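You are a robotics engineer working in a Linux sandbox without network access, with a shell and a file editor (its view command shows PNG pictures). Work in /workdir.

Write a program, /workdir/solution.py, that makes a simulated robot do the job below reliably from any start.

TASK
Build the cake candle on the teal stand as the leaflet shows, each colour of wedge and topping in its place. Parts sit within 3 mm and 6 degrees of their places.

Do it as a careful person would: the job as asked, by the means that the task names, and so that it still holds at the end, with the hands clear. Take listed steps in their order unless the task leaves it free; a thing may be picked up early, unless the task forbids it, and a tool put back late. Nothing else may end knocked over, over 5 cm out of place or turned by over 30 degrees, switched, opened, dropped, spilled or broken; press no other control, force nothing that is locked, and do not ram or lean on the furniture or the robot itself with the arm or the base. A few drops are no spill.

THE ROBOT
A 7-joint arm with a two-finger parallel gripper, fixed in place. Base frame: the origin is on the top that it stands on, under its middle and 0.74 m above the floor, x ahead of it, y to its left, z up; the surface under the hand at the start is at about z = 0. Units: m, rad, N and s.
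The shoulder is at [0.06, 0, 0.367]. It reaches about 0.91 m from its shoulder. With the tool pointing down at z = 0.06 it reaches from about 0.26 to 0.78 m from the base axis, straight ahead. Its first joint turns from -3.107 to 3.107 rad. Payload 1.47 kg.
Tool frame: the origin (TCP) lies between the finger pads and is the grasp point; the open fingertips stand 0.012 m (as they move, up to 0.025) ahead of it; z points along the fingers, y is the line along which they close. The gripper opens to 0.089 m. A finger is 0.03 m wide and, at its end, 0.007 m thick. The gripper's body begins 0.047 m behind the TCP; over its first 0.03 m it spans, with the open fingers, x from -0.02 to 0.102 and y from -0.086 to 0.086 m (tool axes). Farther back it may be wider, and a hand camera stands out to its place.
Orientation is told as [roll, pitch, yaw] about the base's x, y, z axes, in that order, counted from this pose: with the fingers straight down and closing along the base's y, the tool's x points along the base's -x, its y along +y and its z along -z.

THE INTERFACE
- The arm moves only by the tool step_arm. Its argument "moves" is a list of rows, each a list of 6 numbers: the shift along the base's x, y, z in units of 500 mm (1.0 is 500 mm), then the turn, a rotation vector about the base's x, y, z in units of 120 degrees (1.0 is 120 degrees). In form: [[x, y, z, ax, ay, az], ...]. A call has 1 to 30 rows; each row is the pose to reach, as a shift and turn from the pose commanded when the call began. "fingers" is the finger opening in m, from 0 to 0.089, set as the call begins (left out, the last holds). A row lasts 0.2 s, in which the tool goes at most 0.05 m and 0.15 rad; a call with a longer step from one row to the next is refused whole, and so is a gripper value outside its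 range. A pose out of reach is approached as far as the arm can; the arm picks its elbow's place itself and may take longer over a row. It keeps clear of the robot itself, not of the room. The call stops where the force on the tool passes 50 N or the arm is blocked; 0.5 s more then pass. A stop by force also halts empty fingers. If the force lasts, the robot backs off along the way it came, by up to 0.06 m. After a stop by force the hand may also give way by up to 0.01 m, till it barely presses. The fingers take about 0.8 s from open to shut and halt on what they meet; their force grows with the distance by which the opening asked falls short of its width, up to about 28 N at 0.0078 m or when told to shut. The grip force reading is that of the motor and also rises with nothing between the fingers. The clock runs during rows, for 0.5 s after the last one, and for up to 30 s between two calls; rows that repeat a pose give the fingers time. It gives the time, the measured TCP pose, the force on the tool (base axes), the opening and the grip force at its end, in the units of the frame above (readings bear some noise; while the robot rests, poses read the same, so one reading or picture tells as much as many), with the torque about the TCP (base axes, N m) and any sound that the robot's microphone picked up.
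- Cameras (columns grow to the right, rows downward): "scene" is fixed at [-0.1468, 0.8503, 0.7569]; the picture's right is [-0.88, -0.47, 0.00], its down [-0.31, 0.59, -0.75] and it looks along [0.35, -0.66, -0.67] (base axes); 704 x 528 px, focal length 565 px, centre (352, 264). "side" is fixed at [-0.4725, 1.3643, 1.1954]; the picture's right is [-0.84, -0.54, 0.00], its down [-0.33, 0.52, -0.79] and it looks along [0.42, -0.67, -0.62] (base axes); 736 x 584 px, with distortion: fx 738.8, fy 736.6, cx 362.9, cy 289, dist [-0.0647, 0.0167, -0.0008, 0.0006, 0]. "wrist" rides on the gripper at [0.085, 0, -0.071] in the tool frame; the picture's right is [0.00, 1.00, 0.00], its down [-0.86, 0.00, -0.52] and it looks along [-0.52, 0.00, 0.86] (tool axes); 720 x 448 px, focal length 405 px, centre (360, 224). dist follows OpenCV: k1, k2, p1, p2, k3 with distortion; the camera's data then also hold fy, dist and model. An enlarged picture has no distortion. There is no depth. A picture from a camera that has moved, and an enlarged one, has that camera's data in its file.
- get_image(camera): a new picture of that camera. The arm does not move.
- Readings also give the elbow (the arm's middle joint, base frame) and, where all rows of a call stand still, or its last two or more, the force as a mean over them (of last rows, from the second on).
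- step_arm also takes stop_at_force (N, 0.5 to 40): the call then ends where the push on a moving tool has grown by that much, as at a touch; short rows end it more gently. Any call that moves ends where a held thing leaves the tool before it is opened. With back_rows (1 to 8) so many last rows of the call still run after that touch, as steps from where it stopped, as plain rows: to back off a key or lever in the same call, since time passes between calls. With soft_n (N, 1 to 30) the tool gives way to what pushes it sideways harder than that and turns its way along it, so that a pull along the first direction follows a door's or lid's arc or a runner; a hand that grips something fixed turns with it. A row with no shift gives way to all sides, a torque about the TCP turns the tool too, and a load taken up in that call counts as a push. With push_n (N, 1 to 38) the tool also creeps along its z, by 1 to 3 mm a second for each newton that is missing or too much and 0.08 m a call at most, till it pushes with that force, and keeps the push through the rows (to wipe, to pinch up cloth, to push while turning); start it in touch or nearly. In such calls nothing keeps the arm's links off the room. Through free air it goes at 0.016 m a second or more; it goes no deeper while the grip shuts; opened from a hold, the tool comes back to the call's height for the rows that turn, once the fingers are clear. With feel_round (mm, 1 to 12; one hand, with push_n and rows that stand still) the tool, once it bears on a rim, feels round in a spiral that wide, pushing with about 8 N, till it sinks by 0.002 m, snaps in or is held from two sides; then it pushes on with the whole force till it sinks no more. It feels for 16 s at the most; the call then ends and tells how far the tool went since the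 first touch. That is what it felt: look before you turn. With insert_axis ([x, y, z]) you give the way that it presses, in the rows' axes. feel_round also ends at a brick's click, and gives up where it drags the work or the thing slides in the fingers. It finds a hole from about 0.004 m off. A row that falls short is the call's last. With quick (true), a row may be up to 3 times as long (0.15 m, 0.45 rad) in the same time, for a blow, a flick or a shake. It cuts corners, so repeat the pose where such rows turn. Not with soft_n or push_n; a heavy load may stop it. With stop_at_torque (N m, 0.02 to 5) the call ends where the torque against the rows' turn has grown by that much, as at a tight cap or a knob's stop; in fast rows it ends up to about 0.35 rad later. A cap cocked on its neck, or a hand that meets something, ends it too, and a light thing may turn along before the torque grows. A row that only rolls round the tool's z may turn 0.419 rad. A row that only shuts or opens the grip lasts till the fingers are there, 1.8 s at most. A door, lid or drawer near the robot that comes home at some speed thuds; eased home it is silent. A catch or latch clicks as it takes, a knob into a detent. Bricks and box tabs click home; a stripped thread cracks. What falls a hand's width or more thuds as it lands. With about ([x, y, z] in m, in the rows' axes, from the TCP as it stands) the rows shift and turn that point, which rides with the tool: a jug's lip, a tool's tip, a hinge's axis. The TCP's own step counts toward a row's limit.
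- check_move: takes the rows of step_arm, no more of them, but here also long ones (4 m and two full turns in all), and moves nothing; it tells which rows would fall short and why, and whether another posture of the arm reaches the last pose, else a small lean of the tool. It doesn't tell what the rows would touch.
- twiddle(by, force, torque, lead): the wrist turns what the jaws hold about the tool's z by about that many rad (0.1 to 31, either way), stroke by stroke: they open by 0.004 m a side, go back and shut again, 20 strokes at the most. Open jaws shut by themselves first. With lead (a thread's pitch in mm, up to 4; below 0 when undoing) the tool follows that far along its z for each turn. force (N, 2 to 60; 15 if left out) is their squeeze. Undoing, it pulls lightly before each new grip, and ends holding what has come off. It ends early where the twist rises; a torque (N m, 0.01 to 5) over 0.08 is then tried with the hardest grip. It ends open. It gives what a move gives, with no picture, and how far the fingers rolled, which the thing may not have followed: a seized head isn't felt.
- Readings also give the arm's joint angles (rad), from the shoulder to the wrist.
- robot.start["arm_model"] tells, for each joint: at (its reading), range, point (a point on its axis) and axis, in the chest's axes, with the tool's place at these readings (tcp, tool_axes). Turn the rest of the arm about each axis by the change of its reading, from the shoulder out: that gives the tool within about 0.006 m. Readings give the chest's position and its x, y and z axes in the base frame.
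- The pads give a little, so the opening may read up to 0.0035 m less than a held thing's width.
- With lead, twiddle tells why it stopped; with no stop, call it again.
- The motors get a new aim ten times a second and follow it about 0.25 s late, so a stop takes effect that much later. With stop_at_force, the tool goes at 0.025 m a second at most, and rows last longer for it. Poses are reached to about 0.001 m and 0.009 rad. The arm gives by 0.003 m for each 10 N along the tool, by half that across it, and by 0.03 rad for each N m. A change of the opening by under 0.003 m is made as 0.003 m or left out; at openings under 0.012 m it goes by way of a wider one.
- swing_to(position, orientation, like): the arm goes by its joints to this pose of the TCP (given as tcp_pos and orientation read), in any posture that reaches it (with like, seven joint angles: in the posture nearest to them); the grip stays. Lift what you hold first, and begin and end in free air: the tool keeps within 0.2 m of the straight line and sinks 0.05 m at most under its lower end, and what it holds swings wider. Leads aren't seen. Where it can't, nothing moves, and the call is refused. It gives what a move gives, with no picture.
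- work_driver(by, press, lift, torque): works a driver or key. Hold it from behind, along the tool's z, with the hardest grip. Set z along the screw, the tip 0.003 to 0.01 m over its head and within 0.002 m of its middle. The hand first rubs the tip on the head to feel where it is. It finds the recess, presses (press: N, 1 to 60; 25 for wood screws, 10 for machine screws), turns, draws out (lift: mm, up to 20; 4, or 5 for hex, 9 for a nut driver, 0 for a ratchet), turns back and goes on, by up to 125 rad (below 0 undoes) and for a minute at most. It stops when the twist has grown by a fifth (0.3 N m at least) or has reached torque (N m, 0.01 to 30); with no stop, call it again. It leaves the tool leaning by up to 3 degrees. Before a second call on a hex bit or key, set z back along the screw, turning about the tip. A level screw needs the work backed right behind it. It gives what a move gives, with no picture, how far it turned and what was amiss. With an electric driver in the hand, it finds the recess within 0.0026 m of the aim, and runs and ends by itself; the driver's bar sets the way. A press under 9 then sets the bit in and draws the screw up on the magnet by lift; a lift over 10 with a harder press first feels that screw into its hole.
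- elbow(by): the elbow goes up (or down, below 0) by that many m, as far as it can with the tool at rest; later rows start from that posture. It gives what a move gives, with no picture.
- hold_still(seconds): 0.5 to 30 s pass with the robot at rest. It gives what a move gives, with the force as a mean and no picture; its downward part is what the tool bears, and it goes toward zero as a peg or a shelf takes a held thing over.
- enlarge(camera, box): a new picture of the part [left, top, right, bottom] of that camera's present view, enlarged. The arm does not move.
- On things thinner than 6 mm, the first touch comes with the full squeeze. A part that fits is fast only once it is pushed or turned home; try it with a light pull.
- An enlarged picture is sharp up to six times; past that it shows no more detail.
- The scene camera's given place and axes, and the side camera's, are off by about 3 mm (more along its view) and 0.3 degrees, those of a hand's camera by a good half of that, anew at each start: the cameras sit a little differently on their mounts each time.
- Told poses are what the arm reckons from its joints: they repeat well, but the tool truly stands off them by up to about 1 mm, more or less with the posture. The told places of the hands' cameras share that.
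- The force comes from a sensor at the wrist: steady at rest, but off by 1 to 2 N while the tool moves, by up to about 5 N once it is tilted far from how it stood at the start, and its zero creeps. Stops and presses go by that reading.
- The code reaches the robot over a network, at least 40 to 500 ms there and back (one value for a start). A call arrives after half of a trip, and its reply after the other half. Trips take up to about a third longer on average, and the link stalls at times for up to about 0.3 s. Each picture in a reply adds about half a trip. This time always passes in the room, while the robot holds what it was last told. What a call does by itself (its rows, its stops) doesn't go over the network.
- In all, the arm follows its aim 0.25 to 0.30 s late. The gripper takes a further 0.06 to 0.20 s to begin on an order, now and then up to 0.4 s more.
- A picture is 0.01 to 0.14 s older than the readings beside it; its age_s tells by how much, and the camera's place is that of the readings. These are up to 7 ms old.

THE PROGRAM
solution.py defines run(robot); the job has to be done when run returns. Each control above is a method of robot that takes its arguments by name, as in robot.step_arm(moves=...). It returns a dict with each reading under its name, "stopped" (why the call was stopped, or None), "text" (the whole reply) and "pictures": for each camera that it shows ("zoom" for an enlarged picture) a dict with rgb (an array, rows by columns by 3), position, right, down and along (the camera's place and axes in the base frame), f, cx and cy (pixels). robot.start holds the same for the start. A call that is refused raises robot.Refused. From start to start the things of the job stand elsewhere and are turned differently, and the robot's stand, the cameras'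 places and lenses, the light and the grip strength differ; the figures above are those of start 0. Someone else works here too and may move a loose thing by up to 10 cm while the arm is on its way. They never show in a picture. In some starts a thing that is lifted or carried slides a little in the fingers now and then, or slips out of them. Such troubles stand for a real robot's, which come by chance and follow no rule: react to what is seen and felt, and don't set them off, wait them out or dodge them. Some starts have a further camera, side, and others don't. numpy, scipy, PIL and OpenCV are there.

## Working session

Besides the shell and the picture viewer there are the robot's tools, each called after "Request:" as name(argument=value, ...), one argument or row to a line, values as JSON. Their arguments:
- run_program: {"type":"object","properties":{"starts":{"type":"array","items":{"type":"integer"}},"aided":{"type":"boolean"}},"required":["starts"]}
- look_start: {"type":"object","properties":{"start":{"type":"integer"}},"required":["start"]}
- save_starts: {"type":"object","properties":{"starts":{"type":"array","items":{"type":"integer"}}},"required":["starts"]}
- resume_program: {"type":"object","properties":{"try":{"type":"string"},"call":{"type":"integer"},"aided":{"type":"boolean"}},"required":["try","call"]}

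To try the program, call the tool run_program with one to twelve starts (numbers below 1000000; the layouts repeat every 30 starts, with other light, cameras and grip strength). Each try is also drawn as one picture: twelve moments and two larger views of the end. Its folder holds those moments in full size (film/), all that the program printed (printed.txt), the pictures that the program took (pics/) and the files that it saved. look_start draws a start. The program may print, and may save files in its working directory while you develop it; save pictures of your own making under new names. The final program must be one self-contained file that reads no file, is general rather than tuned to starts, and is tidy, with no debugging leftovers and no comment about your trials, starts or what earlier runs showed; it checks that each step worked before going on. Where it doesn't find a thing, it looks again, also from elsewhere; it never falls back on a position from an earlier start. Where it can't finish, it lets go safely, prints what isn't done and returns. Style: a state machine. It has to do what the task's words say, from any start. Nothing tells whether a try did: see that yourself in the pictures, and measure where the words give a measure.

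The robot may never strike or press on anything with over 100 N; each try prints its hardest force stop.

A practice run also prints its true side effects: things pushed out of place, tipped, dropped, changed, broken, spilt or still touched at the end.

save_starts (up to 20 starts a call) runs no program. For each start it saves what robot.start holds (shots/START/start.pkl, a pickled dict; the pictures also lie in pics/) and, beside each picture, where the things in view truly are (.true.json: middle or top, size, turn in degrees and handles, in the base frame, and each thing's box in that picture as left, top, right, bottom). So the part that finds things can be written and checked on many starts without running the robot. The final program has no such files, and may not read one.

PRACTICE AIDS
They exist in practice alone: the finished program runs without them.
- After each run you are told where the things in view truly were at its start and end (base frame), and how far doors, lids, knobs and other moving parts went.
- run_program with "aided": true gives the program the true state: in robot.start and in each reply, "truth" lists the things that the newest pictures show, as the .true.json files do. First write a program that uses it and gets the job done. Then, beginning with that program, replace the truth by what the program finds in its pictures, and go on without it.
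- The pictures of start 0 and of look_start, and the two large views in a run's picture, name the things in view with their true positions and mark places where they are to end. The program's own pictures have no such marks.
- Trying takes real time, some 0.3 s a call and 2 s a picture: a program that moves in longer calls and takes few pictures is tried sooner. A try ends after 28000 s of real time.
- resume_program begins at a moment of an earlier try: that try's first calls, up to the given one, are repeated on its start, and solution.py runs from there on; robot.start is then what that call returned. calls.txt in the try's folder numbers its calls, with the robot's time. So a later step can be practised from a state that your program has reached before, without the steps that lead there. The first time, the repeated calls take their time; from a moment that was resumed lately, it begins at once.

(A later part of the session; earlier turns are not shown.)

```bash
cd /workdir; cat src/m6_scene.py
```

```text
# ---------------------------------------------------------------- what is where

HOVERS = {"wedge": 60 * MM, "candle": 60 * MM, "topping": 45 * MM, "flower": 45 * MM}
# Shifts and turns from its slot: within which a part counts as being there, as being in
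# its place, and as sitting so well that it isn't worth setting down again.
NEAR_SLOT = (8 * MM, 30 * DEG)
TOLERANCE = (2.8 * MM, 5.5 * DEG)
WELL_PLACED = {"wedge": (1.3 * MM, 2.5 * DEG), "candle": (1.1 * MM, 2.5 * DEG),
               "topping": (2.3 * MM, 5.5 * DEG), "flower": (1.8 * MM, 3.5 * DEG)}
VIEW_TO_VIEW = freedom((1.2 * MM * EX, 1.2 * MM * EY, 0.5 * MM * EZ))
NUDGED = freedom((0.7 * MM * EX, 0.7 * MM * EY), (0.015 * EZ,))
NEARBY = [np.zeros(6)] + [np.r_[2.2 * MM * heading(a), 0, 0, 0] for a in circle(6)]
PLAY = 0.6 * MM
CUP_TILT = 68 * DEG     # a topping so tilted lies with its belly in a hole and its peg beside it


@dataclass(eq=False)
class Part(Thing):
    """A part of the kit, with the views that show it where it is now."""
    views: list = field(default_factory=list)
    tries: int = 0
    looks: int = 0
    lead: float = 0.0       # how much better it fits the views than if it lay otherwise

    def remember(self, view):
        """Keep the nearest views, one from each direction."""
        kept = []
        for other in best_views([view] + self.views, self.middle, 9):
            if all(self.parallax(other, each) > 15 * DEG for each in kept):
                kept.append(other)
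        self.views = kept[:4]

    def parallax(self, first, second):
        return np.arccos(min(unit(first.eye - self.middle) @ unit(second.eye - self.middle), 1))

    def close_views(self):
        return [view for view in self.views if norm(view.eye - self.middle) < 0.26]

    def side_on(self, view):
        ray = unit(view.eye - self.middle)
        return ray[2] < np.cos(35 * DEG) and abs(ray @ self.frame[:3, 2]) < 0.6

    @property
    def sure(self):
        """Whether it has been seen well enough to tell how it lies."""
        if self.upright and self.level < 3 * MM and self.kind.family != "topping":
            return True
        views = self.close_views()
        return (any(self.parallax(*pair) > 35 * DEG for pair in itertools.combinations(views, 2))
                and self.lead > 0.08 and (self.upright or any(map(self.side_on, views))))


@dataclass(eq=False)
class Slot:
    """A place in the cake: on the stand, or on the part in the slot that carries it."""
    step: int
    kind: Kind
    frame: np.ndarray
    carrier: "Slot" = None
    part: Part = None
    done: bool = False
    tries: int = 0
    fills: int = 0


def leaflet_slots():
    """The cake as the leaflet shows it, with the stand's -y towards the reader."""
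    slots = []
    sectors = 2 * [("pink", "strawberry"), ("brown", "cream swirl"), ("yellow", "blueberry")]
    for k, (colour, topping) in enumerate(sectors):
        frame = flat_pose(0, 0, STAND_FLOOR, (60 * k - 90) * DEG) @ pose(WEDGE_RADIUS * EX)
        wedge = Slot(2 + k // 3, KINDS[colour + " wedge"], frame)
        slots += [wedge, Slot(5, KINDS[topping], pose(WEDGE_HOLE - PEG_LENGTH * EZ), wedge)]
    candle = Slot(4, KINDS["candle"], pose(STAND_FLOOR * EZ))
    return slots + [candle, Slot(6, KINDS["flower"], pose(CANDLE_SEAT * EZ), candle)]


class Scene:
    """What the robot believes to be where."""

    def __init__(self):
        self.robot = Thing(ROBOT, np.eye(4))
        self.stand = self.leaflet = self.rack = None
        self.parts = []
        self.missing = []       # parts that have gone from where they were last seen
        self.slots = leaflet_slots()
        self.clutter = Clutter()
        cells = square(0.88, 0.04) + BASE_AXIS + 10 * MM * EZ
        self.cells = cells[(norm(cells - BASE_AXIS) < 0.9) & (cells[:, 0] > -0.15)]
        self.sightings = np.zeros(len(self.cells))

    def fixtures(self):
        return [t for t in (self.robot, self.leaflet, self.stand, self.rack) if t]

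    def things(self, *without):
        return [t for t in self.fixtures() + self.parts if t not in without]

    def around(self, *things):
        return beside(self.things(*things), things[0].middle)

    def seated(self, family=None):
        return [s.part for s in self.slots if s.part and family in (None, s.kind.family)]

    def loose(self, kind=None):
        return [p for p in self.parts if p not in self.seated() and kind in (None, p.kind)]

    def lacking(self, kind):
        return kind.count - sum(part.kind is kind for part in self.parts)

    def on_cake(self, thing):
        return thing.middle[2] > 20 * MM and self.stand.covers(thing.middle, 0)

    def bounds(self, visited):
        """The sides within which there is no wall: round the table as far as it has been seen
        and where the hand has been, open towards the reader."""
        sides = footprint(np.vstack([self.clutter.bare, ROBOT.corners, visited]))
        if not self.leaflet:
            return sides
        back, foot = self.leaflet.frame[:2, 1], self.leaflet.frame[:2, 3]
        return np.vstack([sides[sides[:, :2] @ back > -0.8],
                          np.r_[back, -back @ foot - WALL_BEHIND_LEAFLET]])

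    # -- the slots

    def base(self, slot):
        return slot.carrier.part if slot.carrier else self.stand

    def due(self, slot):
        """The frame in which the leaflet shows a slot's part."""
        return (self.due(slot.carrier) if slot.carrier else self.stand.frame) @ slot.frame

    def misfit(self, slot, part):
        """How far a part is shifted and turned from a slot."""
        due = part.kind.twin(self.due(slot), part.frame)
        return np.array([norm(part.middle - place(due, part.kind.middle)),
                         angle_between(due, part.frame)])

    def settle(self):
        """Work out which part is in which slot, and whether it sits well enough there."""
        for slot in self.slots:
            slot.part = next((part for part in self.parts if part.kind is slot.kind
                              and self.base(slot) and all(self.misfit(slot, part) < NEAR_SLOT)), None)
            if slot.part:
                slot.part.frame = slot.kind.twin(slot.part.frame, self.due(slot))
            limits = TOLERANCE if slot.done or slot.fills > 2 else WELL_PLACED[slot.kind.family]
            was = slot.done  #D
            slot.done = bool(slot.part) and all(self.misfit(slot, slot.part) < limits)
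            if slot.part and not (was and slot.done): D("misfit", slot.done, self.misfit(slot, slot.part) / (MM, DEG), slot.part)  #D

    def unseat(self, part):
        for slot in self.slots:
            if slot.part is part:
                slot.part, slot.done = None, False

    # -- taking in pictures

    def map_table(self, view):
        self.clutter.find_table(view, self.things())
        self.sightings += coverage(view.tool[None], self.cells, self.fixtures())[0]

    def carve(self, views):
        tall = [t for t in (self.robot, self.leaflet) if t]
        for view in views:
            self.clutter.carve(view, self.things(*tall), tall)

    def find_fixtures(self, views):
        if not self.stand:
            self.stand = next(iter(find(STAND, views, [self.robot], 1)), None)
        if self.stand:
            self.leaflet = find_leaflet(views, self.stand) or self.leaflet

    def discover(self, views, held=None):
        """Look in views for the things whose places aren't known."""
        self.rack = self.rack or find_rack(views, self.things())
        for kind in (kind for kind in KINDS.values() if self.lacking(kind)):
            lost = [part for part in self.missing if part.kind is kind]
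            bases = [thing for thing in self.things(held) if lost and thing.deck]
            for thing in find(kind, views, self.things(), self.lacking(kind), bases):
                tries = 0
                if lost:
                    self.missing.remove(lost[0])
                    tries = lost.pop(0).tries
                self.parts.append(Part(kind, thing.frame, best_views(views, thing.middle), tries))
                D("found", self.parts[-1])  #D

    def presence(self, thing, view):
        """True or False where a view tells whether a thing is still in its place, else None."""
        if view.depth(thing.middle) > 0.6 or not view.frames(view.project(thing.middle), -60):
            return None
        ray = view.eye - thing.middle
        doubt = 1.5 * MM + 0.008 * ray @ ray / max(ray[2], 0.05)
        sights, scores = match(thing.kind, thing.frame, [view], self.around(thing),
                               square(doubt, doubt / 3))
        best = np.argmax(sights * scores)
        if sights[best, 0] > 0.3 and scores[best, 0] > 0.55:
            return True
        return False if sights.min() > 0.6 and scores.max() < 0.3 else None

    def observe(self, view, held=None):
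        """Keep up with loose parts that have been moved, and with the clutter."""
        for part in (part for part in self.loose() if part is not held):
            there = self.presence(part, view)
            if there:
                part.remember(view)
            elif there is None:
                self.follow(part, view)
            else:
                D("gone", part)  #D
                self.relocate(part, view)
        self.discover([view], held)
        self.map_table(view)
        self.carve([view])

    def follow(self, part, view):
        """Move a part that is out of sight to where a stray one like it shows close by."""
        if self.lacking(part.kind) or view.depth(part.middle) > 0.4:
            return
        for thing in find(part.kind, [view], self.things(), 1):
            if norm(thing.middle - part.middle) < 0.11:
                D("moved", part, thing)  #D
                part.frame, part.views, part.looks = thing.frame, [view], 0

    def forget(self, part):
        """Give up a part's place; the table round it is then worth seeing again."""
        self.unseat(part)
        self.parts.remove(part)
        self.missing.append(Part(part.kind, part.frame, tries=part.tries))
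        self.sightings *= 1 - np.exp(-(norm(self.cells - part.middle) / 0.25) ** 4)

    def relocate(self, part, view):
        """Fit a part anew with a view; tells whether it is still there."""
        if self.on_cake(part):
            self.fit_cake(view, part)
        others = self.around(part)
        part.remember(view)
        earlier = part.close_views() if len(part.close_views()) > 1 else part.views
        fits = []
        for views in ([view, *(v for v in earlier if v is not view)], [view]):
            thing, score, lead = locate(part.kind, part.middle, views, others, 9 * MM,
                                        base_under(others, part.middle), part.frame)
            here = agreement(*match(part.kind, thing.frame, [view], others))[0]
            D("relocate", len(views), round(score, 2), round(here, 2), round(lead, 2), thing)  #D
            if score > 0.42 and here > 0.25:
                fits.append((here + 0.25 * (len(views) > 1), thing.frame, views, lead))
            if len(views) == 1 or here > 0.7:
                break
        if not fits:
            self.forget(part)
            return False
        _, frame, part.views, part.lead = max(fits, key=lambda fit: fit[0])
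        part.frame = part.kind.twin(frame, part.frame)
        return True

    def move_stand(self, frame):
        """Move the stand and all that is on it."""
        motion = frame @ np.linalg.inv(self.stand.frame)
        for thing in [self.stand] + self.seated():
            thing.frame = motion @ thing.frame

    def fit_cake(self, view, without=None):
        """Fit the stand with its wedges as they show from where the hand is now; tells
        whether they are still there."""
        self.move_stand(shifted(self.stand.frame, -self.stand.frame[2, 3] * EZ))
        body = [self.stand] + [part for part in self.seated("wedge") if part is not without]
        copies = [Thing(thing.kind, thing.frame) for thing in body]
        quality = refine_best(copies, [view], self.around(*body), VIEW_TO_VIEW, NEARBY)
        D("cake", round(quality, 2), (copies[0].middle - self.stand.middle) / MM, copies[0])  #D
        if quality < 0.35 or self.presence(copies[0], view) is False:
            return False
        self.move_stand(copies[0].frame)
        return True

    def fit_base(self, base, view):
        """Fit a thing that a part is to be set down on; tells whether it is still there."""
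        if base is self.rack:
            motions = np.hstack([VIEW_TO_VIEW, freedom(turns=(0.01 * EZ,))])
            base.frame = shifted(base.frame, -base.frame[2, 3] * EZ)
            quality = refine_best([base], [view], self.around(base), motions, NEARBY)
            D("rack", round(quality, 2), base)  #D
            return quality > 0.25
        if base is self.robot:
            return True
        if not self.fit_cake(view):
            return False
        if base is not self.stand:
            refine([base], [view], self.around(base), NUDGED)
        return self.presence(base, view) is not False

    def review(self, view):
        """Fit the stand and then each part in the cake; tells whether the stand is there."""
        if not self.fit_cake(view):
            return False
        refine([self.stand], [view], self.around(self.stand), NUDGED[:, :2])
        for part in self.seated():
            there = self.presence(part, view)
            if there:
                refine([part], [view], self.around(part), NUDGED)
                part.remember(view)
            elif there is False:
                D("stirred", part)  #D
                part.views, part.looks = [], 0
                self.relocate(part, view)
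        return True

    def refind_stand(self, view):
        """Find the stand and its turn near its last place; tells whether it is there."""
        frame, score = best_match(STAND, [self.stand.frame], [view], (), square(0.12, 3 * MM),
                                  slack=2.5 * MM)
        D("refind", round(score, 2), (frame - self.stand.frame)[:3, 3] / MM)  #D
        if score < 0.4:
            return False
        self.move_stand(frame)
        if self.seated("wedge"):
            frames = [self.stand.frame @ flat_pose(0, 0, 0, a) for a in span(80 * DEG, DEG)]
            scores = np.array([sum(agreement(*match(
                wedge.kind, frame @ np.linalg.inv(self.stand.frame) @ wedge.frame, [view]))[0]
                for wedge in self.seated("wedge")) for frame in frames])
            self.move_stand(frames[int(np.median(np.flatnonzero(scores > scores.max() - 0.05)))])
            return self.review(view)
        there = self.fit_cake(view)
        facing = yaw_of(self.leaflet.frame)
        yaw = facing + wrap(rib_bearing(self.stand, [view]) - facing, 60 * DEG)
        self.stand.frame = flat_pose(*self.stand.frame[:3, 3], yaw)
        return there

    # -- where a part can go

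    def slot_goals(self, slot):
        """Goals in a slot, as near to the leaflet's place as the play of a peg or wick allows."""
        base = self.base(slot)
        offset = (np.linalg.inv(base.frame) @ self.due(slot) - slot.frame)[:3, 3] * (1, 1, 0)
        seat = shifted(slot.frame, unit(offset) * min(norm(offset), PLAY))
        drops = (0, 2 * MM, 4 * MM) if slot.kind.waist else (0,)
        return [Goal(base, seat @ flat_pose(0, 0, 0, spin), HOVERS[slot.kind.family],
                     drop / (1.2 * MM), drop)
                for spin in circle(slot.kind.turns or 24) for drop in drops]

    def free_spots(self, part, count=6):
        """Spots of bare table with much room round them, within easy reach, and their costs."""
        cells = self.clutter.bare[self.clutter.over_table(self.clutter.bare, 0.08)]
        others = self.things(part)
        filled = np.vstack([place(t.frame, t.kind.cloud[::4]) for t in others]
                           + [self.clutter.foreign(self.things())])
        room = KDTree(filled[:, :2]).query(cells[:, :2])[0]
        behind = (cells - self.leaflet.frame[:3, 3]) @ self.leaflet.frame[:3, 1]
        merit = (np.minimum(room, 0.12) - 0.05 * norm(cells - self.stand.middle)
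                 - 0.5 * np.maximum(np.abs(norm(cells - BASE_AXIS) - 0.47) - 0.1, 0))
        merit[(room < part.kind.radius + 15 * MM) | (behind > 0)] = -np.inf
        spots = []
        while len(spots) < count and np.isfinite(merit).any():
            spots.append((cells[merit.argmax()], 30 * (0.12 - merit.max())))
            merit[norm(cells - spots[-1][0]) < 0.07] = -np.inf
        return spots

    def table_goals(self, part, rotation, cost=0.0):
        """Goals on free table for a part that is turned so, with any yaw."""
        return [Goal(self.robot, part.kind.resting(spot, turn(yaw * EZ) @ rotation),
                     HOVERS[part.kind.family], cost + crowded)
                for spot, crowded in self.free_spots(part) for yaw in circle(12)]

    def rack_goals(self, part, rotation, cost, drops):
        """Goals in the rack's free holes for a topping that is turned so, with any yaw."""
        free = [hole for hole, mouth in zip(RACK_HOLES, self.rack.sockets) if all(
            norm(other.middle - mouth) > other.kind.radius + 20 * MM
            for other in self.parts if other is not part)]
        return [Goal(self.rack, part.kind.nested(hole, turn(yaw * EZ) @ rotation),
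                     HOVERS["topping"], cost + drop / (1.2 * MM), drop)
                for hole in free for yaw in circle(12) for drop in drops]

    def righting_goals(self, part):
        """Goals short of the cake at which a part is tilted less than it is now."""
        rotation, goals = part.frame[:3, :3], []
        steepest = tilt_of(rotation) - 20 * DEG
        for tilt in [norm(rest) for rest in part.kind.rests if norm(rest) < steepest]:
            goals += self.table_goals(part, tipped(rotation, tilt), 1 + (tilt / (36 * DEG)) ** 2)
        if self.rack and part.kind.waist and steepest > 0:
            goals += self.rack_goals(part, tipped(rotation, 0), 0, (0, 2 * MM, 4 * MM))
            if steepest > CUP_TILT:
                goals += self.rack_goals(part, tipped(rotation, CUP_TILT), 5, (0,))
        return goals
```

```bash
cd /workdir; cat src/m7_job.py; cat src/dev_wrap.py; sed -n 285,308p src/m3_view.py
```

```text
# ---------------------------------------------------------------- the state machine

class State(enum.Enum):
    SURVEY = enum.auto()     # find the stand, the leaflet and the parts
    ALIGN = enum.auto()      # measure the rack, and where the stand is and how it is turned
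    CHOOSE = enum.auto()     # pick the next part and plan its transfer
    INSPECT = enum.auto()    # look at it from another side to tell how it lies
    SEARCH = enum.auto()     # look for a part that is missing
    APPROACH = enum.auto()   # go over the part and look at it again
    GRIP = enum.auto()       # take it and lift it
    CARRY = enum.auto()      # bring it over its goal, measure both
    DIVERT = enum.auto()     # find another goal for a part that can't be set down at its own
    SET_DOWN = enum.auto()   # lower it till it touches
    RELEASE = enum.auto()    # let go and rise
    CHECK = enum.auto()      # see where it has ended
    REVIEW = enum.auto()     # look over the finished cake
    RETIRE = enum.auto()     # take the hand away and report
    DONE = enum.auto()


TRIES_PER_SLOT = 14
MOST_LOOKS = 4
MOST_SEARCHES = 30
MOST_ALIGNMENTS = 8
LOOKING_HEIGHT = 0.38
TOUCH = 4.0
EASY_TRANSFER = 11.0
# How far above its goal a part may touch and still go home when it is let go, and the
# shifts that are tried in turn where it touches higher.
SEATING = {"wedge": 1.8 * MM, "candle": 2.5 * MM, "topping": 5.5 * MM, "flower": 4.5 * MM}
RETRIES = [np.zeros(3)] + [(1.3 + 0.2 * k) * MM * heading(2.4 * k) for k in range(6)]


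class Job:
    """Each state is the method of its name, which returns the next state."""

    def __init__(self, robot):
        self.robot = robot
        self.arm = Arm(robot)
        self.scene = Scene()
        self.mount = np.eye(4)
        self.shunned = []       # tool poses that the arm failed to reach
        self.bumps = np.zeros((0, 3))       # where the hand has met something unseen
        self.first_reach = np.vstack([place(self.arm.tool, places.reshape(-1, 3))
                                      for places, _ in hand_balls([FULLY_OPEN])])
        self.searches = self.alignments = 0
        self.slot = None        # the slot that the present transfer fills, if it fills one
        self.part = None
        self.transfer = None
        self.held = None        # the part's frame in the tool's, while it is held
        self.landings = self.diversions = 0
        self.aligned = self.reviewed = False

    def run(self):
        state = State.SURVEY
        while state is not State.DONE:
            D("--", state.name)  #D
            state = getattr(self, state.name.lower())()

    # -- moving and looking

    def obstacles(self, *without):
        scene = self.scene
        return Obstacles(self.arm.kinematics, scene.things(*without),
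                         np.vstack([scene.clutter.foreign(scene.things()), self.bumps]),
                         scene.bounds(self.first_reach), 0 if scene.leaflet else 0.28,
                         self.shunned)

    def travel(self, goal):
        """Go round the obstacles to a tool pose; tells whether the tool got there."""
        joints, good = self.arm.kinematics.solve(goal[None])
        carrying = self.held is not None
        load = place(self.held, self.part.kind.cloud[::6]) if carrying else None
        route = good[0] and self.obstacles(self.part if carrying else None).route(
            self.arm.joints, joints[0], self.arm.opening, load)
        if not route:
            D("no route", good)  #D
            return False
        stops = [*self.arm.kinematics.forward(np.array(route))[0][:-1], goal]
        for stop, posture in zip(stops, route):
            before, joints = self.arm.aim, self.arm.joints
            if not self.arm.swing(stop, posture):
                if self.arm.bumped:
                    ahead = shifted(self.arm.tool, 0.02 * unit((stop - before)[:3, 3]))
                    self.bumps = np.vstack([self.bumps, place(ahead, BODY_BALLS[0][0] * MM),
                                            ahead[:3, 3]])
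                    self.arm.swing(before, joints)
                return False
        return True

    def look(self):
        picture = self.robot.get_image(camera="wrist")["pictures"]["wrist"]
        return View(picture, self.mount, self.arm.tool, self.arm.opening)

    def look_from(self, tools, costs):
        """A view from the cheapest of the tool poses that the arm can get to, or None."""
        obstacles = self.obstacles()
        joints, good = self.arm.kinematics.solve(tools)
        room = np.minimum(obstacles.hand_room(tools, self.arm.opening), obstacles.arm_room(joints))
        usable = np.flatnonzero(good & (room > 12 * MM) & np.isfinite(costs))
        for k in usable[np.argsort((costs + effort(joints, self.arm.joints))[usable])][:8]:
            if self.travel(tools[k]):
                return self.look()
        return None

    def look_over(self, centre, directions, distance):
        """A view of as much as may be of the table that has been seen least round a centre."""
        scene = self.scene
        wanted = np.exp(-(norm(scene.cells - centre) / 0.55) ** 4) * 0.3 ** scene.sightings
        if scene.leaflet:
            ahead = place(np.linalg.inv(scene.leaflet.frame), scene.cells)[:, 1]
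            wanted *= ahead < WALL_BEHIND_LEAFLET
        wanted *= ~screened(centre + 5 * EZ, scene.fixtures(), scene.cells) + 0.0
        targets = np.unique(np.round(scene.cells[np.argsort(-wanted)[:300]] / 0.12), axis=0) * 0.12
        tools = camera_tools(targets, directions, distance, 8)
        tools = tools[norm((tools[:, :3, 3] - centre)[:, :2]) < 0.55]
        gains = coverage(tools, scene.cells, scene.fixtures()) @ wanted
        return self.look_from(tools, 6 - 6 * gains / max(gains.max(), 1e-9))

    def look_at(self, thing, distance, lean, avoid=()):
        """A view of a thing from about so far aslant, and not from the given places."""
        directions = [EZ] + [direction for slant in (15, 30, 42, 54)
                             for direction in leaning(slant * DEG, circle(12))]
        tools = camera_tools([thing.middle], directions, distance)
        rays = unit((tools @ CAMERA)[:, :3, 3] - thing.middle)
        costs = ((np.arccos(np.minimum(rays[:, 2], 1)) - lean) / (20 * DEG)) ** 2
        if not thing.upright:
            costs += 4 * (rays @ thing.frame[:3, 2]) ** 2
        for eye in avoid:
            costs += 3 * np.maximum(rays @ unit(eye - thing.middle), 0) ** 3
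        shown = coverage(tools, place(thing.frame, thing.kind.corners[::3]),
                         self.scene.things(thing, *self.scene.seated()))
        return self.look_from(tools, costs + 6 * (1 - shown.mean(1)))

    def holding(self):
        return not self.arm.emptied and abs(self.arm.opening - self.transfer.width) < 4.5 * MM

    def hover(self):
        """The tool's pose over the part that it is to take."""
        return shifted(self.part.frame @ self.transfer.grasp, self.transfer.way)

    def landing(self):
        """The tool's pose that puts the held part at its goal."""
        return self.transfer.goal.frame @ np.linalg.inv(self.held)

    def room(self, tool, way, opening):
        """How much room there is for the hand to come down a way to a pose and go back."""
        return self.obstacles(self.part).visit(
            tool[None], way[None], np.array([[self.transfer.width], [opening]]))[0][0]

    def plan(self, slot):
        """Plan the part's next transfer: to the slot if that is easy, else to where it stands
        straighter or has more room."""
        scene, part = self.scene, self.part
        planner = functools.partial(plan_transfer, self.obstacles(part), part,
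                                    present=self.arm.joints)
        direct = planner(scene.slot_goals(slot))
        staged = None
        if not direct or direct.cost > EASY_TRANSFER:
            staged = planner(scene.righting_goals(part))
        if not direct and not staged and part is not slot.part:
            staged = planner(scene.table_goals(part, part.frame[:3, :3]), rough=True)
        self.slot, self.transfer = (None, staged) if staged else (slot, direct)
        D("plan", part, scene.slots.index(slot), direct, staged)  #D

    def lose_part(self):
        """The part has left the fingers."""
        print("The", self.part.kind.name, "slipped out of the fingers.")
        D("SLIP", self.part)  #D
        self.part.frame = shifted(self.arm.tool, -self.arm.tool[2, 3] * EZ) @ self.held
        self.scene.forget(self.part)
        self.held = None
        return State.SEARCH

    # -- the states

    def survey(self):
        scene, arm = self.scene, self.arm
        arm.slide(shifted(arm.aim, max(LOOKING_HEIGHT - arm.aim[2, 3], 0) * EZ))
        start, views, gauges = arm.aim[:3, 3] * (1, 1, 0), [self.look()], []
        scene.map_table(views[0])
        while len(views) < (7 if scene.leaflet else 16):
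            view = self.look_over(scene.stand.middle if scene.stand else start,
                                  [EZ] + leaning(20 * DEG, circle(6)), 0.52)
            if not view:
                break
            views.append(view)
            if not gauges:
                for opening in (0.048, 0.02):
                    arm.fingers(opening)
                    gauges.append(self.look())
                arm.fingers(FULLY_OPEN)
            self.mount = calibrate(views + gauges)
            scene.find_fixtures(views)
            scene.map_table(view)
            D("survey", view.eye, scene.stand, scene.leaflet)  #D
        if not scene.leaflet:
            print("The stand and the leaflet were not found.")
            return State.RETIRE
        scene.discover(views)
        scene.carve(views)
        return State.ALIGN

    def align(self):
        scene = self.scene
        self.alignments += 1
        view = scene.rack and self.look_at(scene.rack, 0.36, 0)
        if view:
            scene.rack = find_rack([view], scene.things(scene.rack)) or scene.rack
            scene.observe(view)
            D("rack", scene.rack)  #D
        eyes = []
        for distance in (0.3, 0.42, 0.5) if self.alignments <= MOST_ALIGNMENTS else ():
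            view = self.look_at(scene.stand, distance, 0, eyes)
            if view and scene.refind_stand(view):
                scene.observe(view)
                self.aligned = True
                return State.CHOOSE
            eyes += [view.eye] if view else []
        print("The stand could not be measured.")
        return State.RETIRE

    def choose(self):
        scene = self.scene
        if not self.aligned:
            return State.ALIGN
        scene.settle()
        slots = [s for s in scene.slots if not s.done and (s.tries < TRIES_PER_SLOT or not s.part)]
        if not slots:
            return State.RETIRE if self.reviewed else State.REVIEW
        step = min(slot.step for slot in slots)
        slots = [s for s in slots if s.step == step and s.tries < TRIES_PER_SLOT]
        pairs = [(slot, part) for slot in slots
                 for part in ([slot.part] if slot.part else scene.loose(slot.kind))]
        if not pairs:
            return State.SEARCH if slots else State.RETIRE
        slot, self.part = min(pairs, key=lambda pair: (
            pair[1].tries // 3 - 2 * scene.on_cake(pair[1]), pair[1].upright))
        if not self.part.sure and self.part.looks < MOST_LOOKS:
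            return State.INSPECT
        slot.tries += 1
        self.part.tries += 1
        self.plan(slot)
        if self.transfer:
            return State.APPROACH
        slot.tries += 2
        self.part.tries += 3
        return State.INSPECT

    def inspect(self):
        part = self.part
        part.looks += 1
        self.arm.fingers(FULLY_OPEN)
        view = self.look_at(part, 0.18, (35 if part.upright else 50) * DEG,
                            [view.eye for view in part.close_views() or part.views[:1]])
        if view:
            self.scene.relocate(part, view)
            self.scene.observe(view)
        return State.CHOOSE

    def search(self):
        scene = self.scene
        self.searches += 1
        if self.searches > MOST_SEARCHES:
            return State.RETIRE
        self.arm.fingers(FULLY_OPEN)
        lost = next((part for part in scene.missing if part.looks < 3), None)
        if lost:
            view = self.look_at(lost, 0.3, 20 * DEG * lost.looks, [v.eye for v in lost.views])
            lost.looks += 1
            lost.views += [view] if view else []
        else:
            slant = (20, 40)[self.searches % 2] * DEG
            view = self.look_over(scene.stand.middle, [EZ] + leaning(slant, circle(6)), 0.4)
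        if view:
            scene.observe(view)
        return State.CHOOSE

    def approach(self):
        scene, part, transfer = self.scene, self.part, self.transfer
        self.arm.fingers(transfer.opening)
        if not self.travel(self.hover()):
            self.shunned.append(part.frame @ transfer.grasp)
            return State.CHOOSE
        view = self.look()
        scene.relocate(part, view)
        scene.observe(view)
        if part not in scene.parts or not part.sure and part.looks < MOST_LOOKS:
            return State.CHOOSE
        near = (norm((self.hover() - self.arm.aim)[:3, 3]) < 10 * MM
                and angle_between(self.hover(), self.arm.aim) < 12 * DEG)
        room = self.room(part.frame @ transfer.grasp, transfer.way, transfer.opening)
        D("near", near, "room", room / MM)  #D
        return State.GRIP if near and room > -0.2 * MM else State.CHOOSE

    def grip(self):
        arm, part, transfer = self.arm, self.part, self.transfer
        tool = part.frame @ transfer.grasp
        arm.slide(self.hover())
        part.views, part.looks = [], 0
        short = arm.lower(tool, transfer.way, TOUCH + 1)
        if short > 2 * MM:
            D("TOUCHED", short / MM)  #D
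            self.shunned.append(tool)
            arm.slide(shifted(arm.aim, transfer.way))
            return State.CHOOSE
        arm.fingers(0)
        D("grip", arm.opening / MM, transfer.width / MM, (arm.tool - tool)[:3, 3] / MM)  #D
        if not self.holding():
            arm.fingers(max(transfer.opening, arm.opening + RELEASE_GAP))
            arm.slide(shifted(arm.aim, transfer.way))
            return State.CHOOSE
        self.scene.unseat(part)
        self.held = np.linalg.inv(arm.tool) @ part.frame
        self.held[1, 3] = np.linalg.inv(transfer.grasp)[1, 3]
        self.landings = self.diversions = 0
        self.reviewed = False
        arm.slide(shifted(arm.aim, transfer.way))
        return State.CARRY

    def carry(self):
        scene, part, goal = self.scene, self.part, self.transfer.goal
        arrived = self.holding() and self.travel(shifted(self.landing(), goal.hover * EZ))
        if not self.holding():
            return self.lose_part()
        if not arrived:
            self.shunned.append(self.landing())
            return State.DIVERT
        view = self.look()
        part.frame = view.tool @ self.held
        before = np.linalg.inv(view.tool) @ part.frame  #D
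        quality = fit_held(part, view)
        D("held", round(quality, 2), part, (np.linalg.inv(view.tool) @ part.frame - before)[:3, 3] / MM, angle_between(view.tool @ before, part.frame) / DEG)  #D
        if quality > 0.3:
            self.held = np.linalg.inv(view.tool) @ part.frame
        scene.observe(view, part)
        if not scene.fit_base(goal.base, view):
            self.slot, self.aligned = None, False
            return State.DIVERT
        room = self.room(self.landing(), goal.hover * EZ, self.transfer.width + RELEASE_GAP)
        D("room", room / MM)  #D
        return State.SET_DOWN if room > -1.5 * MM or self.diversions > 2 else State.DIVERT

    def divert(self):
        scene, part, transfer = self.scene, self.part, self.transfer
        self.diversions += 1
        self.landings = 0
        part.frame = self.arm.tool @ self.held
        rest = min([0] + [norm(rest) for rest in part.kind.rests],
                   key=lambda tilt: abs(tilt - tilt_of(part.frame)))
        goals = scene.table_goals(part, tipped(part.frame[:3, :3], rest), 6)
        if self.slot and self.diversions < 2:
            goals += scene.slot_goals(self.slot)
        goal = goals and self.diversions < 6 and best_goal(
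            self.obstacles(part), np.linalg.inv(self.held), transfer.width, goals)
        D("divert", goal and goal.frame[:3, 3])  #D
        if not goal or goal.base is scene.robot:
            self.slot = None
        if goal:
            transfer.goal = goal
            return State.CARRY
        print("There is no way to a place for the", part.kind.name, "- it is put straight down.")
        transfer.goal = Goal(scene.robot, shifted(part.frame, -part.level * EZ), transfer.goal.hover)
        self.arm.lower(self.landing(), EZ, TOUCH, 2 * MM)
        return State.RELEASE

    def set_down(self):
        arm, goal = self.arm, self.transfer.goal
        landing = shifted(self.landing(), RETRIES[self.landings])
        above = shifted(landing, goal.hover * EZ)
        arm.slide(above)
        short = np.inf
        if self.holding():
            short = arm.lower(landing, EZ, TOUCH, 0 if goal.drop else 1.5 * MM)
        D("short", short / MM, (arm.tool - landing)[:3, 3] / MM)  #D
        if not self.holding():
            return self.lose_part()
        self.landings += 1
        leeway = 15 * MM if goal.base is self.scene.robot else SEATING[self.part.kind.family]
        if short + goal.drop < leeway + (self.landings > 3) * 1.5 * MM:
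            return State.RELEASE
        arm.slide(above, 0.05)
        if self.landings < (len(RETRIES) if goal.base is not self.scene.robot else 2):
            return State.CARRY
        self.shunned.append(landing)
        self.diversions += 1
        return State.DIVERT

    def release(self):
        arm, part, goal = self.arm, self.part, self.transfer.goal
        part.frame = goal.base.frame @ goal.seat
        self.held = None
        if self.slot:
            self.slot.fills += 1
        arm.fingers(self.transfer.width + RELEASE_GAP)
        arm.slide(shifted(arm.aim, goal.hover * EZ), 0.06)
        return State.CHECK

    def check(self):
        scene, part = self.scene, self.part
        if self.slot:
            view = self.look_at(part, 0.21, (30 if part.kind.waist else 15) * DEG,
                                [scene.stand.middle + 0.11 * EZ])
        else:
            view = self.look()
        if not view:
            return State.CHOOSE
        if self.slot:
            self.aligned = scene.review(view)
        scene.relocate(part, view)
        scene.settle()
        scene.observe(view)
        return State.CHOOSE

    def review(self):
        eyes = []
        for _ in range(2):
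            view = self.look_at(self.scene.stand, 0.26, 25 * DEG, eyes)
            if view:
                self.aligned &= self.scene.review(view)
                eyes.append(view.eye)
        self.reviewed = True
        return State.CHOOSE

    def retire(self):
        if self.scene.stand:
            self.look_at(self.scene.stand, 0.35, 0)
        for slot in self.scene.slots:
            if not slot.done:
                print(f"Not done: a {slot.kind.name} of step {slot.step} is not in its place.")
        if all(slot.done for slot in self.scene.slots):
            print("The cake is built.")
        return State.DONE


def run(robot):
    Job(robot).run()


# ================= dev only
import pickle as _pk, time as _time, traceback as _tb
_TRUE={'pink wax cake wedge':'pink wedge','brown wax cake wedge':'brown wedge','yellow wax cake wedge':'yellow wedge','wax strawberry':'strawberry','wax blueberry':'blueberry','wax cream swirl':'cream swirl','cream centre candle':'candle','purple wax flower':'flower','topping rack':'rack','leaflet':'leaflet'}
_T={'truth':[],'out':None,'n':0,'pic':0,'t0':_time.process_time()}
def _name(t): return 'stand' if 'stand' in t['name'] else _TRUE.get(t['name'])
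def _fmt(x):
    if isinstance(x,Thing):
        c=place(x.frame,(x.kind.corners.min(0)+x.kind.corners.max(0))/2)
        s='<%s %s t%.0f y%.0f'%(x.kind.name,np.round(c*1000).astype(int).tolist(),tilt_of(x.frame)/DEG,(yaw_of(x.frame) if x.upright else bearing(x.frame[:3,2]))/DEG)
        T=[t for t in _T['truth'] if _name(t)==x.kind.name]
        if T:
            t=min(T,key=lambda t:norm(t['centre']-c)); s+=' ERR %s t%.0f'%(np.round((c-t['centre'])*1000,1).tolist(),t['tilt'])
            if x.kind.turns or x.kind.family in('stand','leaflet'): s+=' dy%.1f'%(wrap(yaw_of(x.frame)-t['yaw']*DEG,2*np.pi/(x.kind.turns or 1))/DEG)
        return s+'>'
    if isinstance(x,Transfer):
        G=x.goal.frame@x.grasp
        return '<cost%.1f w%.0f op%.0f way%.0f place%.0f goal %s t%.0f drop%.1f>'%(x.cost,x.width*1e3,x.opening*1e3,np.arccos(x.way[2]/norm(x.way))/DEG,180-tilt_of(G)/DEG,np.round(x.goal.frame[:3,3]*1e3).astype(int).tolist(),tilt_of(x.goal.frame)/DEG,x.goal.drop*1e3)
    if isinstance(x,np.ndarray): return str(np.round(x,2 if x.dtype!=bool else 0).tolist()) if x.dtype!=bool else str(x.tolist())
    if isinstance(x,(float,np.floating)): return '%.2f'%x
    return str(x)
def D(*a):
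    if a[0]=='held' and 'log' in _T: _T['log'][_T['last']][2]['held']=(a[2].kind.name,a[2].frame.copy())
    if _T['out']: _T['out'].write('%4d p%-3d %5.0fs '%(_T['n'],_T['pic'],_time.process_time()-_T['t0'])+' '.join(map(_fmt,a))+'\n'); _T['out'].flush()
class _Rec:
    def __init__(s,r):
        s._r=r; s.Refused=r.Refused; s.start={k:v for k,v in r.start.items() if k!='truth'}; s.log=[('start',{},s._slim(r.start))]
    def _slim(s,r):
        r=dict(r)
        if r.get('pictures'): r['pictures']={k:{a:(cv2.imencode('.png',b)[1] if a=='rgb' else b) for a,b in p.items()} for k,p in r['pictures'].items()}
        return r
    def __getattr__(s,name):
        def call(**kw):
            _T['n']+=1
            try: r=getattr(s._r,name)(**kw)
            except s.Refused as e: s.log.append((name,kw,str(e))); D('REFUSED',name,e); raise
            s.log.append((name,kw,s._slim(r)))
            if r.get('pictures'): _T['pic']+=1; _T['truth']=r.get('truth') or []; _T['last']=len(s.log)-1; _T['log']=s.log
            if r.get('stopped') and not(kw.get('stop_at_force')): D('STOPPED',name,r['stopped'])
            return {k:v for k,v in r.items() if k!='truth'}
        return call
_run=run
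def run(robot):
    _T['out']=open('trace.txt','w'); rec=_Rec(robot)
    try: _run(rec)
    except Exception: D(_tb.format_exc()); print(_tb.format_exc()[-600:])
    finally:
        try:
            for cam in ('scene','wrist'): rec.get_image(camera=cam)
        except Exception: pass
        _pk.dump(rec.log,open('log.pkl','wb'))
        thing.frame = copy.frame
    return quality


def fit_held(part, view):
    """Finds how a part has slid and turned between the pads; tells how well it then fits."""
    closing = view.tool[:3, 1]
    level = unit(np.cross(closing, EZ))
    up = np.cross(level, closing)
    pitch, roll, spin = LOOSENESS[part.kind.family]
    motions = freedom((0.9 * MM * level, 1.2 * MM * up, 0.3 * MM * closing),
                      (pitch * DEG * closing, roll * DEG * level, spin * DEG * up))
    turns = [np.zeros(3)] + [way * 2 * spread * DEG * axis for way in (1, -1)
                             for spread, axis in ((pitch, closing), (spin, up)) if spread > 2]
    starts = [np.r_[(aside * level - sink * up) * MM, twirl] for aside, sink, twirl
              in itertools.product((0, 1.8, -1.8), (0, 2.5, -2.5, 5, 7.5), turns)]
    return refine_best([part], [view], view.fingers, motions, starts)


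def calibrate(views):
    """How the camera truly sits on the hand, from the outline of the fingers in the views."""
    spreads = np.array([1.5] * 3 + [2] * 3) * MM
    amounts = np.zeros(6)
    for reach in (10, 6, 4, 3, 2):
```

```bash
cd /workdir; ls runs | tail -16; cat st.py; cat lab.py; python3 st.py 014_start104 'swirl|--' 170 200 | cut -c1-200 | head -60
```

```text
011_start84
012_start18
013_start100
013_start106
013_start108
013_start114
013_start91
013_start95
014_start104
014_start109
014_start138
014_start90
014_start93
014_start96
014_start97
014_start99
"""st.py RUN regex [a b]: compact trace grep"""
import sys,re,glob
r=glob.glob(f'runs/{sys.argv[1]}')[0]; a,b=(int(sys.argv[3]),int(sys.argv[4])) if len(sys.argv)>3 else (0,1e9); last=None
for l in open(r+'/trace.txt'):
    m=re.match(r'\s*(\d+) (p\d+) +\d+s (.*)',l)
    if not m: print(l.rstrip()[:200]); continue
    s=m[3].replace(', ',',').replace('cream swirl','sw').replace('strawberry','str').replace('blueberry','blu').replace(' wedge','').replace(' drop0.0','').replace(' way0','')
    if a<=int(m[1])<=b and re.search(sys.argv[2],s) and s!=last: print(m[1],s[:190]); last=s
"""lab.py RUN x,y,z n n ...: crops round a point, picture and labels"""
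from logs import *
import sys
P=load(sys.argv[1]); M=mount_of(P); p=np.array([float(x) for x in sys.argv[2].split(',')])*MM; T=[]
for n in sys.argv[3:]:
    d=[d for d in P if d['n']==int(n)][0]; v=view(d,M)
    T.append(np.vstack([draw(v,[],p,2,55),draw(v,[],p,2,55,True)]))
cv2.imwrite('tmp/a.png',np.hstack(T))
170 -- SET_DOWN
173 -- RELEASE
175 -- CHECK
176 -- CHOOSE
176 -- INSPECT
180 -- CHOOSE
180 -- APPROACH
183 -- GRIP
188 -- CARRY
192 -- SET_DOWN
195 -- RELEASE
197 -- CHECK
198 -- CHOOSE
198 -- INSPECT
```

```bash
cd /workdir; python3 st.py 014_start99 '.' 110 175 | cut -c1-220 | head -120
```

```text
110 -- CARRY
112 held 0.70 <yellow [469,123,114] t1 y74 ERR [-1.1,-0.4,-0.1] t0 dy0.5> [-0.44,0.08,0.12] 0.82
112 cake 0.69 [0.27,0.16,-0.39] <stand [458,78,18] t0 y-135 ERR [-2.4,0.2,-0.4] t0 dy-0.3>
112 room 0.68
112 -- SET_DOWN
115 short 0.80 [1.54,-0.14,0.8]
115 -- RELEASE
117 -- CHECK
119 cake 0.73 [0.49,-0.82,-0.47] <stand [458,77,18] t0 y-135 ERR [-1.9,-0.6,-0.5] t0 dy-0.3>
119 cake 0.82 [0.04,0.07,-0.38] <stand [458,77,18] t0 y-135 ERR [-1.7,-1.0,-0.4] t0 dy-0.3>
119 relocate 1 0.94 0.94 1 <yellow [471,123,53] t0 y75 ERR [-1.5,-0.3,-0.9] t0 dy-0.4>
119 misfit True [0.72,0.17] <yellow [471,123,53] t0 y75 ERR [-1.5,-0.3,-0.9] t0 dy-0.4>
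119 -- CHOOSE
119 -- SEARCH
123 found <pink [449,-428,24] t0 y62 ERR [0.5,2.2,-0.5] t0 dy-0.7>
123 -- CHOOSE
123 plan <pink [449,-428,24] t0 y62 ERR [0.5,2.2,-0.5] t0 dy-0.7> 6 <cost8.3 w48 op64 place45 goal [491,44,30] t0> None
123 -- APPROACH
126 relocate 2 0.96 0.94 1 <pink [449,-429,24] t0 y63 ERR [-0.4,1.0,-0.5] t0 dy0.2>
126 near True room 15.00
126 -- GRIP
130 grip 47.60 48.00 [-0.25,-0.29,0.27]
131 -- CARRY
131 no route [True]
131 -- DIVERT
131 divert [0.48,0.28,0.0]
131 -- CARRY
131 no route [True]
131 -- DIVERT
131 divert [0.48,0.28,0.0]
131 -- CARRY
131 no route [True]
131 -- DIVERT
131 divert [0.48,0.28,0.0]
131 -- CARRY
131 no route [True]
131 -- DIVERT
131 divert [0.48,0.28,0.0]
131 -- CARRY
131 no route [True]
131 -- DIVERT
131 divert [0.48,0.28,0.0]
131 -- CARRY
131 no route [True]
131 -- DIVERT
131 divert False
133 -- RELEASE
135 -- CHECK
136 relocate 1 0.94 0.94 1 <pink [449,-427,24] t0 y64 ERR [-0.7,0.6,-0.5] t0 dy-0.4>
136 -- CHOOSE
136 plan <pink [449,-427,24] t0 y64 ERR [-0.7,0.6,-0.5] t0 dy-0.4> 6 None <cost0.9 w48 op64 place15 goal [480,276,0] t0>
136 -- APPROACH
140 relocate 2 0.96 0.94 1 <pink [450,-428,24] t0 y64 ERR [-0.1,-0.2,-0.5] t0 dy-0.5>
140 near True room 11.68
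140 -- GRIP
144 grip 47.60 48.00 [0.12,-0.24,-0.24]
145 -- CARRY
149 held 0.76 <pink [479,276,83] t0 y34 ERR [-0.5,-0.8,0.4] t0 dy0.6> [0.58,0.21,0.05] 0.59
149 room 15.00
149 -- SET_DOWN
152 short 0.28 [0.41,-0.24,0.28]
152 -- RELEASE
154 -- CHECK
155 relocate 1 0.94 0.94 1 <pink [480,275,24] t0 y33 ERR [-0.2,-1.1,-0.5] t0 dy-0.6>
155 -- CHOOSE
155 plan <pink [480,275,24] t0 y33 ERR [-0.2,-1.1,-0.5] t0 dy-0.6> 6 <cost7.9 w48 op64 place45 goal [491,44,30] t0> None
155 -- APPROACH
158 relocate 1 0.94 0.94 1 <pink [480,275,24] t0 y33 ERR [0.5,-1.4,-0.5] t0 dy-0.7>
158 near True room 15.00
158 -- GRIP
162 grip 47.60 48.00 [-0.32,0.43,-0.47]
163 -- CARRY
166 held 0.69 <pink [491,44,113] t0 y-45 ERR [-1.2,-1.3,0.4] t0 dy-0.2> [-0.14,-0.13,-0.36] 0.53
166 gone <str [263,-339,18] t0 y-0 ERR [-0.1,0.5,-0.5] t0>
166 relocate 4 0.61 0.00 0.17 <str [263,-338,18] t0 y-1 ERR [-0.5,0.9,-0.5] t0>
166 relocate 1 0.00 0.00 0.01 <str [259,-339,13] t122 y-0 ERR [-3.5,0.4,-5.0] t0>
166 cake 0.72 [-0.0,0.27,0.39] <stand [458,77,18] t0 y-135 ERR [-1.7,-0.7,0.4] t0 dy-0.3>
166 room 0.94
166 -- SET_DOWN
169 short 0.25 [0.43,-0.21,0.25]
169 -- RELEASE
171 -- CHECK
173 cake 0.83 [-0.36,1.51,-0.03] <stand [458,79,18] t0 y-135 ERR [-2.1,0.8,-0.0] t0 dy-0.3>
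173 cake 0.87 [-0.0,0.01,-0.03] <stand [458,79,18] t0 y-135 ERR [-2.2,1.2,-0.0] t0 dy-0.3>
173 relocate 1 0.79 0.79 1 <pink [491,46,53] t0 y-45 ERR [-1.6,1.3,-0.5] t0 dy0.2>
173 misfit True [0.79,0.5] <pink [491,46,53] t0 y-45 ERR [-1.6,1.3,-0.5] t0 dy0.2>
173 -- CHOOSE
173 plan <candle [608,344,45] t0 y-0 ERR [-0.6,-1.1,0.0] t0> 12 <cost0.2 w42 op58 place0 goal [458,79,30] t0> None
173 -- APPROACH
```

```bash
cd /workdir; grep -n "gone\|found" runs/014_start104/trace.txt | cut -c1-200 | head -30; cat replay.py; cat logs.py
```

```text
8:  20 p9      21s found <pink wedge [134, -282, 23] t0 y162 ERR [-0.5, 0.4, -0.5] t0 dy-0.7>
9:  20 p9      21s found <pink wedge [663, 18, 23] t0 y84 ERR [1.0, -1.9, -0.5] t0 dy0.0>
10:  20 p9      24s found <brown wedge [641, -158, 24] t0 y-103 ERR [1.3, -1.1, -0.5] t0 dy0.5>
11:  20 p9      24s found <brown wedge [485, -54, 23] t0 y22 ERR [1.7, 1.2, -0.5] t0 dy-0.4>
12:  20 p9      28s found <yellow wedge [257, -205, 24] t0 y11 ERR [0.7, -0.3, -0.5] t0 dy-0.4>
13:  20 p9      28s found <yellow wedge [740, -458, 24] t0 y-155 ERR [0.6, -2.4, -0.5] t0 dy-0.4>
14:  20 p9      29s found <candle [560, -250, 45] t0 y-0 ERR [1.3, 0.2, 0.0] t0>
15:  20 p9      31s found <strawberry [245, -422, 13] t122 y-90 ERR [-0.6, -1.9, 1.0] t122>
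16:  20 p9      31s found <strawberry [372, -51, 18] t0 y0 ERR [0.7, 0.8, -0.5] t0>
17:  20 p9      32s found <blueberry [414, -350, 14] t0 y-1 ERR [0.7, -0.4, 0.7] t0>
18:  20 p9      32s found <blueberry [131, -555, 14] t0 y-0 ERR [-1.4, -2.0, 0.7] t0>
19:  20 p9      34s found <cream swirl [289, -299, 16] t0 y-0 ERR [0.4, -0.8, -0.5] t0>
20:  20 p9      34s found <cream swirl [146, -178, 16] t0 y-1 ERR [-0.3, 0.3, -0.5] t0>
21:  20 p9      34s found <flower [186, -76, 7] t0 y41 ERR [-0.4, 0.5, -0.5] t0 dy-1.3>
183: 180 p38     73s gone <cream swirl [146, -178, 16] t0 y-1 ERR [-0.3, 0.3, -0.5] t0>
186: 180 p38     76s found <cream swirl [-320, 370, 11] t128 y-18 ERR [-465.8, 548.0, -6.1] t0>
"""replay(run, upto): runs that try's own solution.py against its log till call upto; returns (module, job)"""
import pickle,importlib.util,cv2,numpy as np
class Stop(Exception): pass
class Fake:
    class Refused(Exception): pass
    def __init__(s,log,upto): s.log=log; s.n=0; s.upto=upto; s.start=s._fat(log[0][2])
    def _fat(s,r):
        r=dict(r)
        if r.get('pictures'): r['pictures']={k:{**p,'rgb':cv2.imdecode(p['rgb'],1)} for k,p in r['pictures'].items()}
        return r
    def __getattr__(s,name):
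        def call(**kw):
            s.n+=1
            if s.n>s.upto: s.last=(name,kw); raise Stop
            n,k,r=s.log[s.n]; assert n==name,(s.n,n,name)
            if isinstance(r,str): raise s.Refused(r)
            return s._fat(r)
        return call
def replay(run,upto,path=None):
    import sys
    sp=importlib.util.spec_from_file_location('sol',path or f'runs/{run}/solution.py'); m=importlib.util.module_from_spec(sp); sys.modules['sol']=m; sp.loader.exec_module(m)
    f=Fake(pickle.load(open(f'runs/{run}/log.pkl','rb')),upto); j=m.Job(f)
    try: j.run()
    except Stop: pass
    return m,j
from dev import *
from lib import _name,_TRUE
from scipy.spatial.transform import Rotation
def load(run):
    log=pickle.load(open(f'runs/{run}/log.pkl','rb')); out=[]; last=log[0][2]
    for n,(name,kw,r) in enumerate(log[1:],1):
        if isinstance(r,str): continue
        if 'tcp_pos' in r: last=r
        for k,p in (r.get('pictures') or {}).items():
            tool=pose(last['tcp_pos'],Rotation.from_euler('xyz',last['orientation']).as_matrix()@TOOL_DOWN)
            out.append(dict(n=n,cam=k,raw=p,tool=tool,opening=last['opening'],truth=r.get('truth') or [],grip=last['grasp_force']))
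    return out
def pic(d): return {**d['raw'],'rgb':cv2.imdecode(d['raw']['rgb'],1)}
def view(d,mount=np.eye(4)): return View(pic(d),mount,d['tool'],d['opening'])
def mount_of(P): return calibrate([view(d) for d in P[:8]])
def tthings(d):
    out=[]
    for t in d['truth']:
        n=_name(t)
        if n is None: continue
        kind={'stand':STAND,'rack':RACK,'leaflet':LEAFLET}.get(n) or KINDS[n]
        f=flat_pose(*t['centre'],t['yaw']*DEG)@pose(-(kind.corners.min(0)+kind.corners.max(0))/2)
        if t['tilt']<3:
            lv=np.array([0,.03,.0611,.1]); k=np.argmin(abs(lv-f[2,3]))
            if abs(lv[k]-f[2,3])<.0015: f[2,3]=lv[k]
        th=Thing(kind,f); th.tilt=t['tilt']; out.append(th)
    return out
```

```bash
cd /workdir; for r in runs/014_start*; do echo $r $(grep -c "gone" $r/trace.txt) $(grep -c "no route" $r/trace.txt) $(grep -c "SEARCH" $r/trace.txt) $(tail -1 $r/trace.txt | cut -c1-30); done; cat plantest.py
```

```text
runs/014_start104 1 3 0 328 p62 154s -- RETIRE
runs/014_start109 0 1 2 509 p100 202s -- RETIRE
runs/014_start138 0 0 0 150 p33 246s -- RETIRE
runs/014_start90 0 0 0 372 p72 168s -- RETIRE
runs/014_start93 0 0 0 371 p74 162s -- RETIRE
runs/014_start96 0 0 0 323 p63 123s -- RETIRE
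runs/014_start97 0 0 1 404 p81 166s -- RETIRE
runs/014_start99 1 6 1 380 p79 172s -- RETIRE
from dev import *
from lib import _fmt
def world(i):
    P,S,R=true_things(i); L=layout(i).get('leaflet'); L=(L if L is not None else S.frame@pose((.02,.305,0)))@pose((0,-.0965,0))
    return P,S,R,Thing(LEAFLET,L)
def desc(t,part):
    if t is None: return 'None'
    T=part.frame@t.grasp; G=t.goal.frame@t.grasp
    return 'c%.1f pick%d place%d op%d way%d ->%s t%d d%d'%(t.cost,180-tilt_of(T)/DEG,180-tilt_of(G)/DEG,(t.opening-t.width)*1e3,np.arccos(t.way[2]/norm(t.way))/DEG,t.goal.base.kind.name[:5],round(tilt_of(t.goal.frame)/DEG),round(t.goal.drop*1e3))
class R0:
    class Refused(Exception): pass
def job(i):
    r=R0(); r.start=start(i); r.start.setdefault('stopped',None); j=Job(r); s=j.scene
    P,s.stand,s.rack,s.leaflet=world(i); s.parts=[Part(p.kind,p.frame) for p in P]
    import pickle; LY=pickle.load(open('tmp/lying.pkl','rb'))
    for k,p in enumerate(s.parts):
        if (i,k) in LY and not p.upright and tilt_of(LY[i,k])>.5: p.frame=p.kind.resting(place(LY[i,k],p.kind.middle),tipped(LY[i,k][:3,:3],tilt_of(p.frame)))
    if i==18: s.leaflet.frame=flat_pose(.648,-.037,0,-48*DEG)
    LF={24:(689,-116,-137)}
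    if i in LF: s.leaflet.frame=flat_pose(LF[i][0]*MM,LF[i][1]*MM,0,LF[i][2]*DEG)@pose((0,-.0965,0))
    c=s.clutter; loc=place(np.linalg.inv(s.stand.frame),c.cells); ok=(abs(loc[:,0])<.62)&(loc[:,1]>-.6)&(loc[:,1]<.39)
    c.bare=c.cells[ok]; c.sides=footprint(c.bare); j.arm.joints=RAISED_POSTURE.copy()
    return j
if __name__=='__main__':
  for i in map(int,sys.argv[1:]):
    j=job(i); s=j.scene; out=[]
    for n in range(40):
        s.settle(); slots=[x for x in s.slots if not x.done and x.tries<5 and s.base(x)]
        if not slots: break
        step=min(x.step for x in slots); pairs=[(x,p) for x in slots if x.step==step for p in s.loose(x.kind)]
        slot,p=min(pairs,key=lambda q:(q[1].tries//3,q[1].upright)); j.part=p; slot.tries+=1; p.tries+=1; t0=time.time(); j.plan(slot); t=j.transfer
        if t is None or t.cost>6 or not p.upright or time.time()-t0>3: out.append('%s t%d: %s %.0fs'%(p.kind.name[:5],round(tilt_of(p.frame)/DEG),desc(t,p),time.time()-t0))
        if t: p.frame=t.goal.base.frame@t.goal.seat
        else: p.tries+=3
    print(i,'ALL' if all(x.done for x in s.slots) else 'FAIL','\n   '.join(out),flush=True)
```

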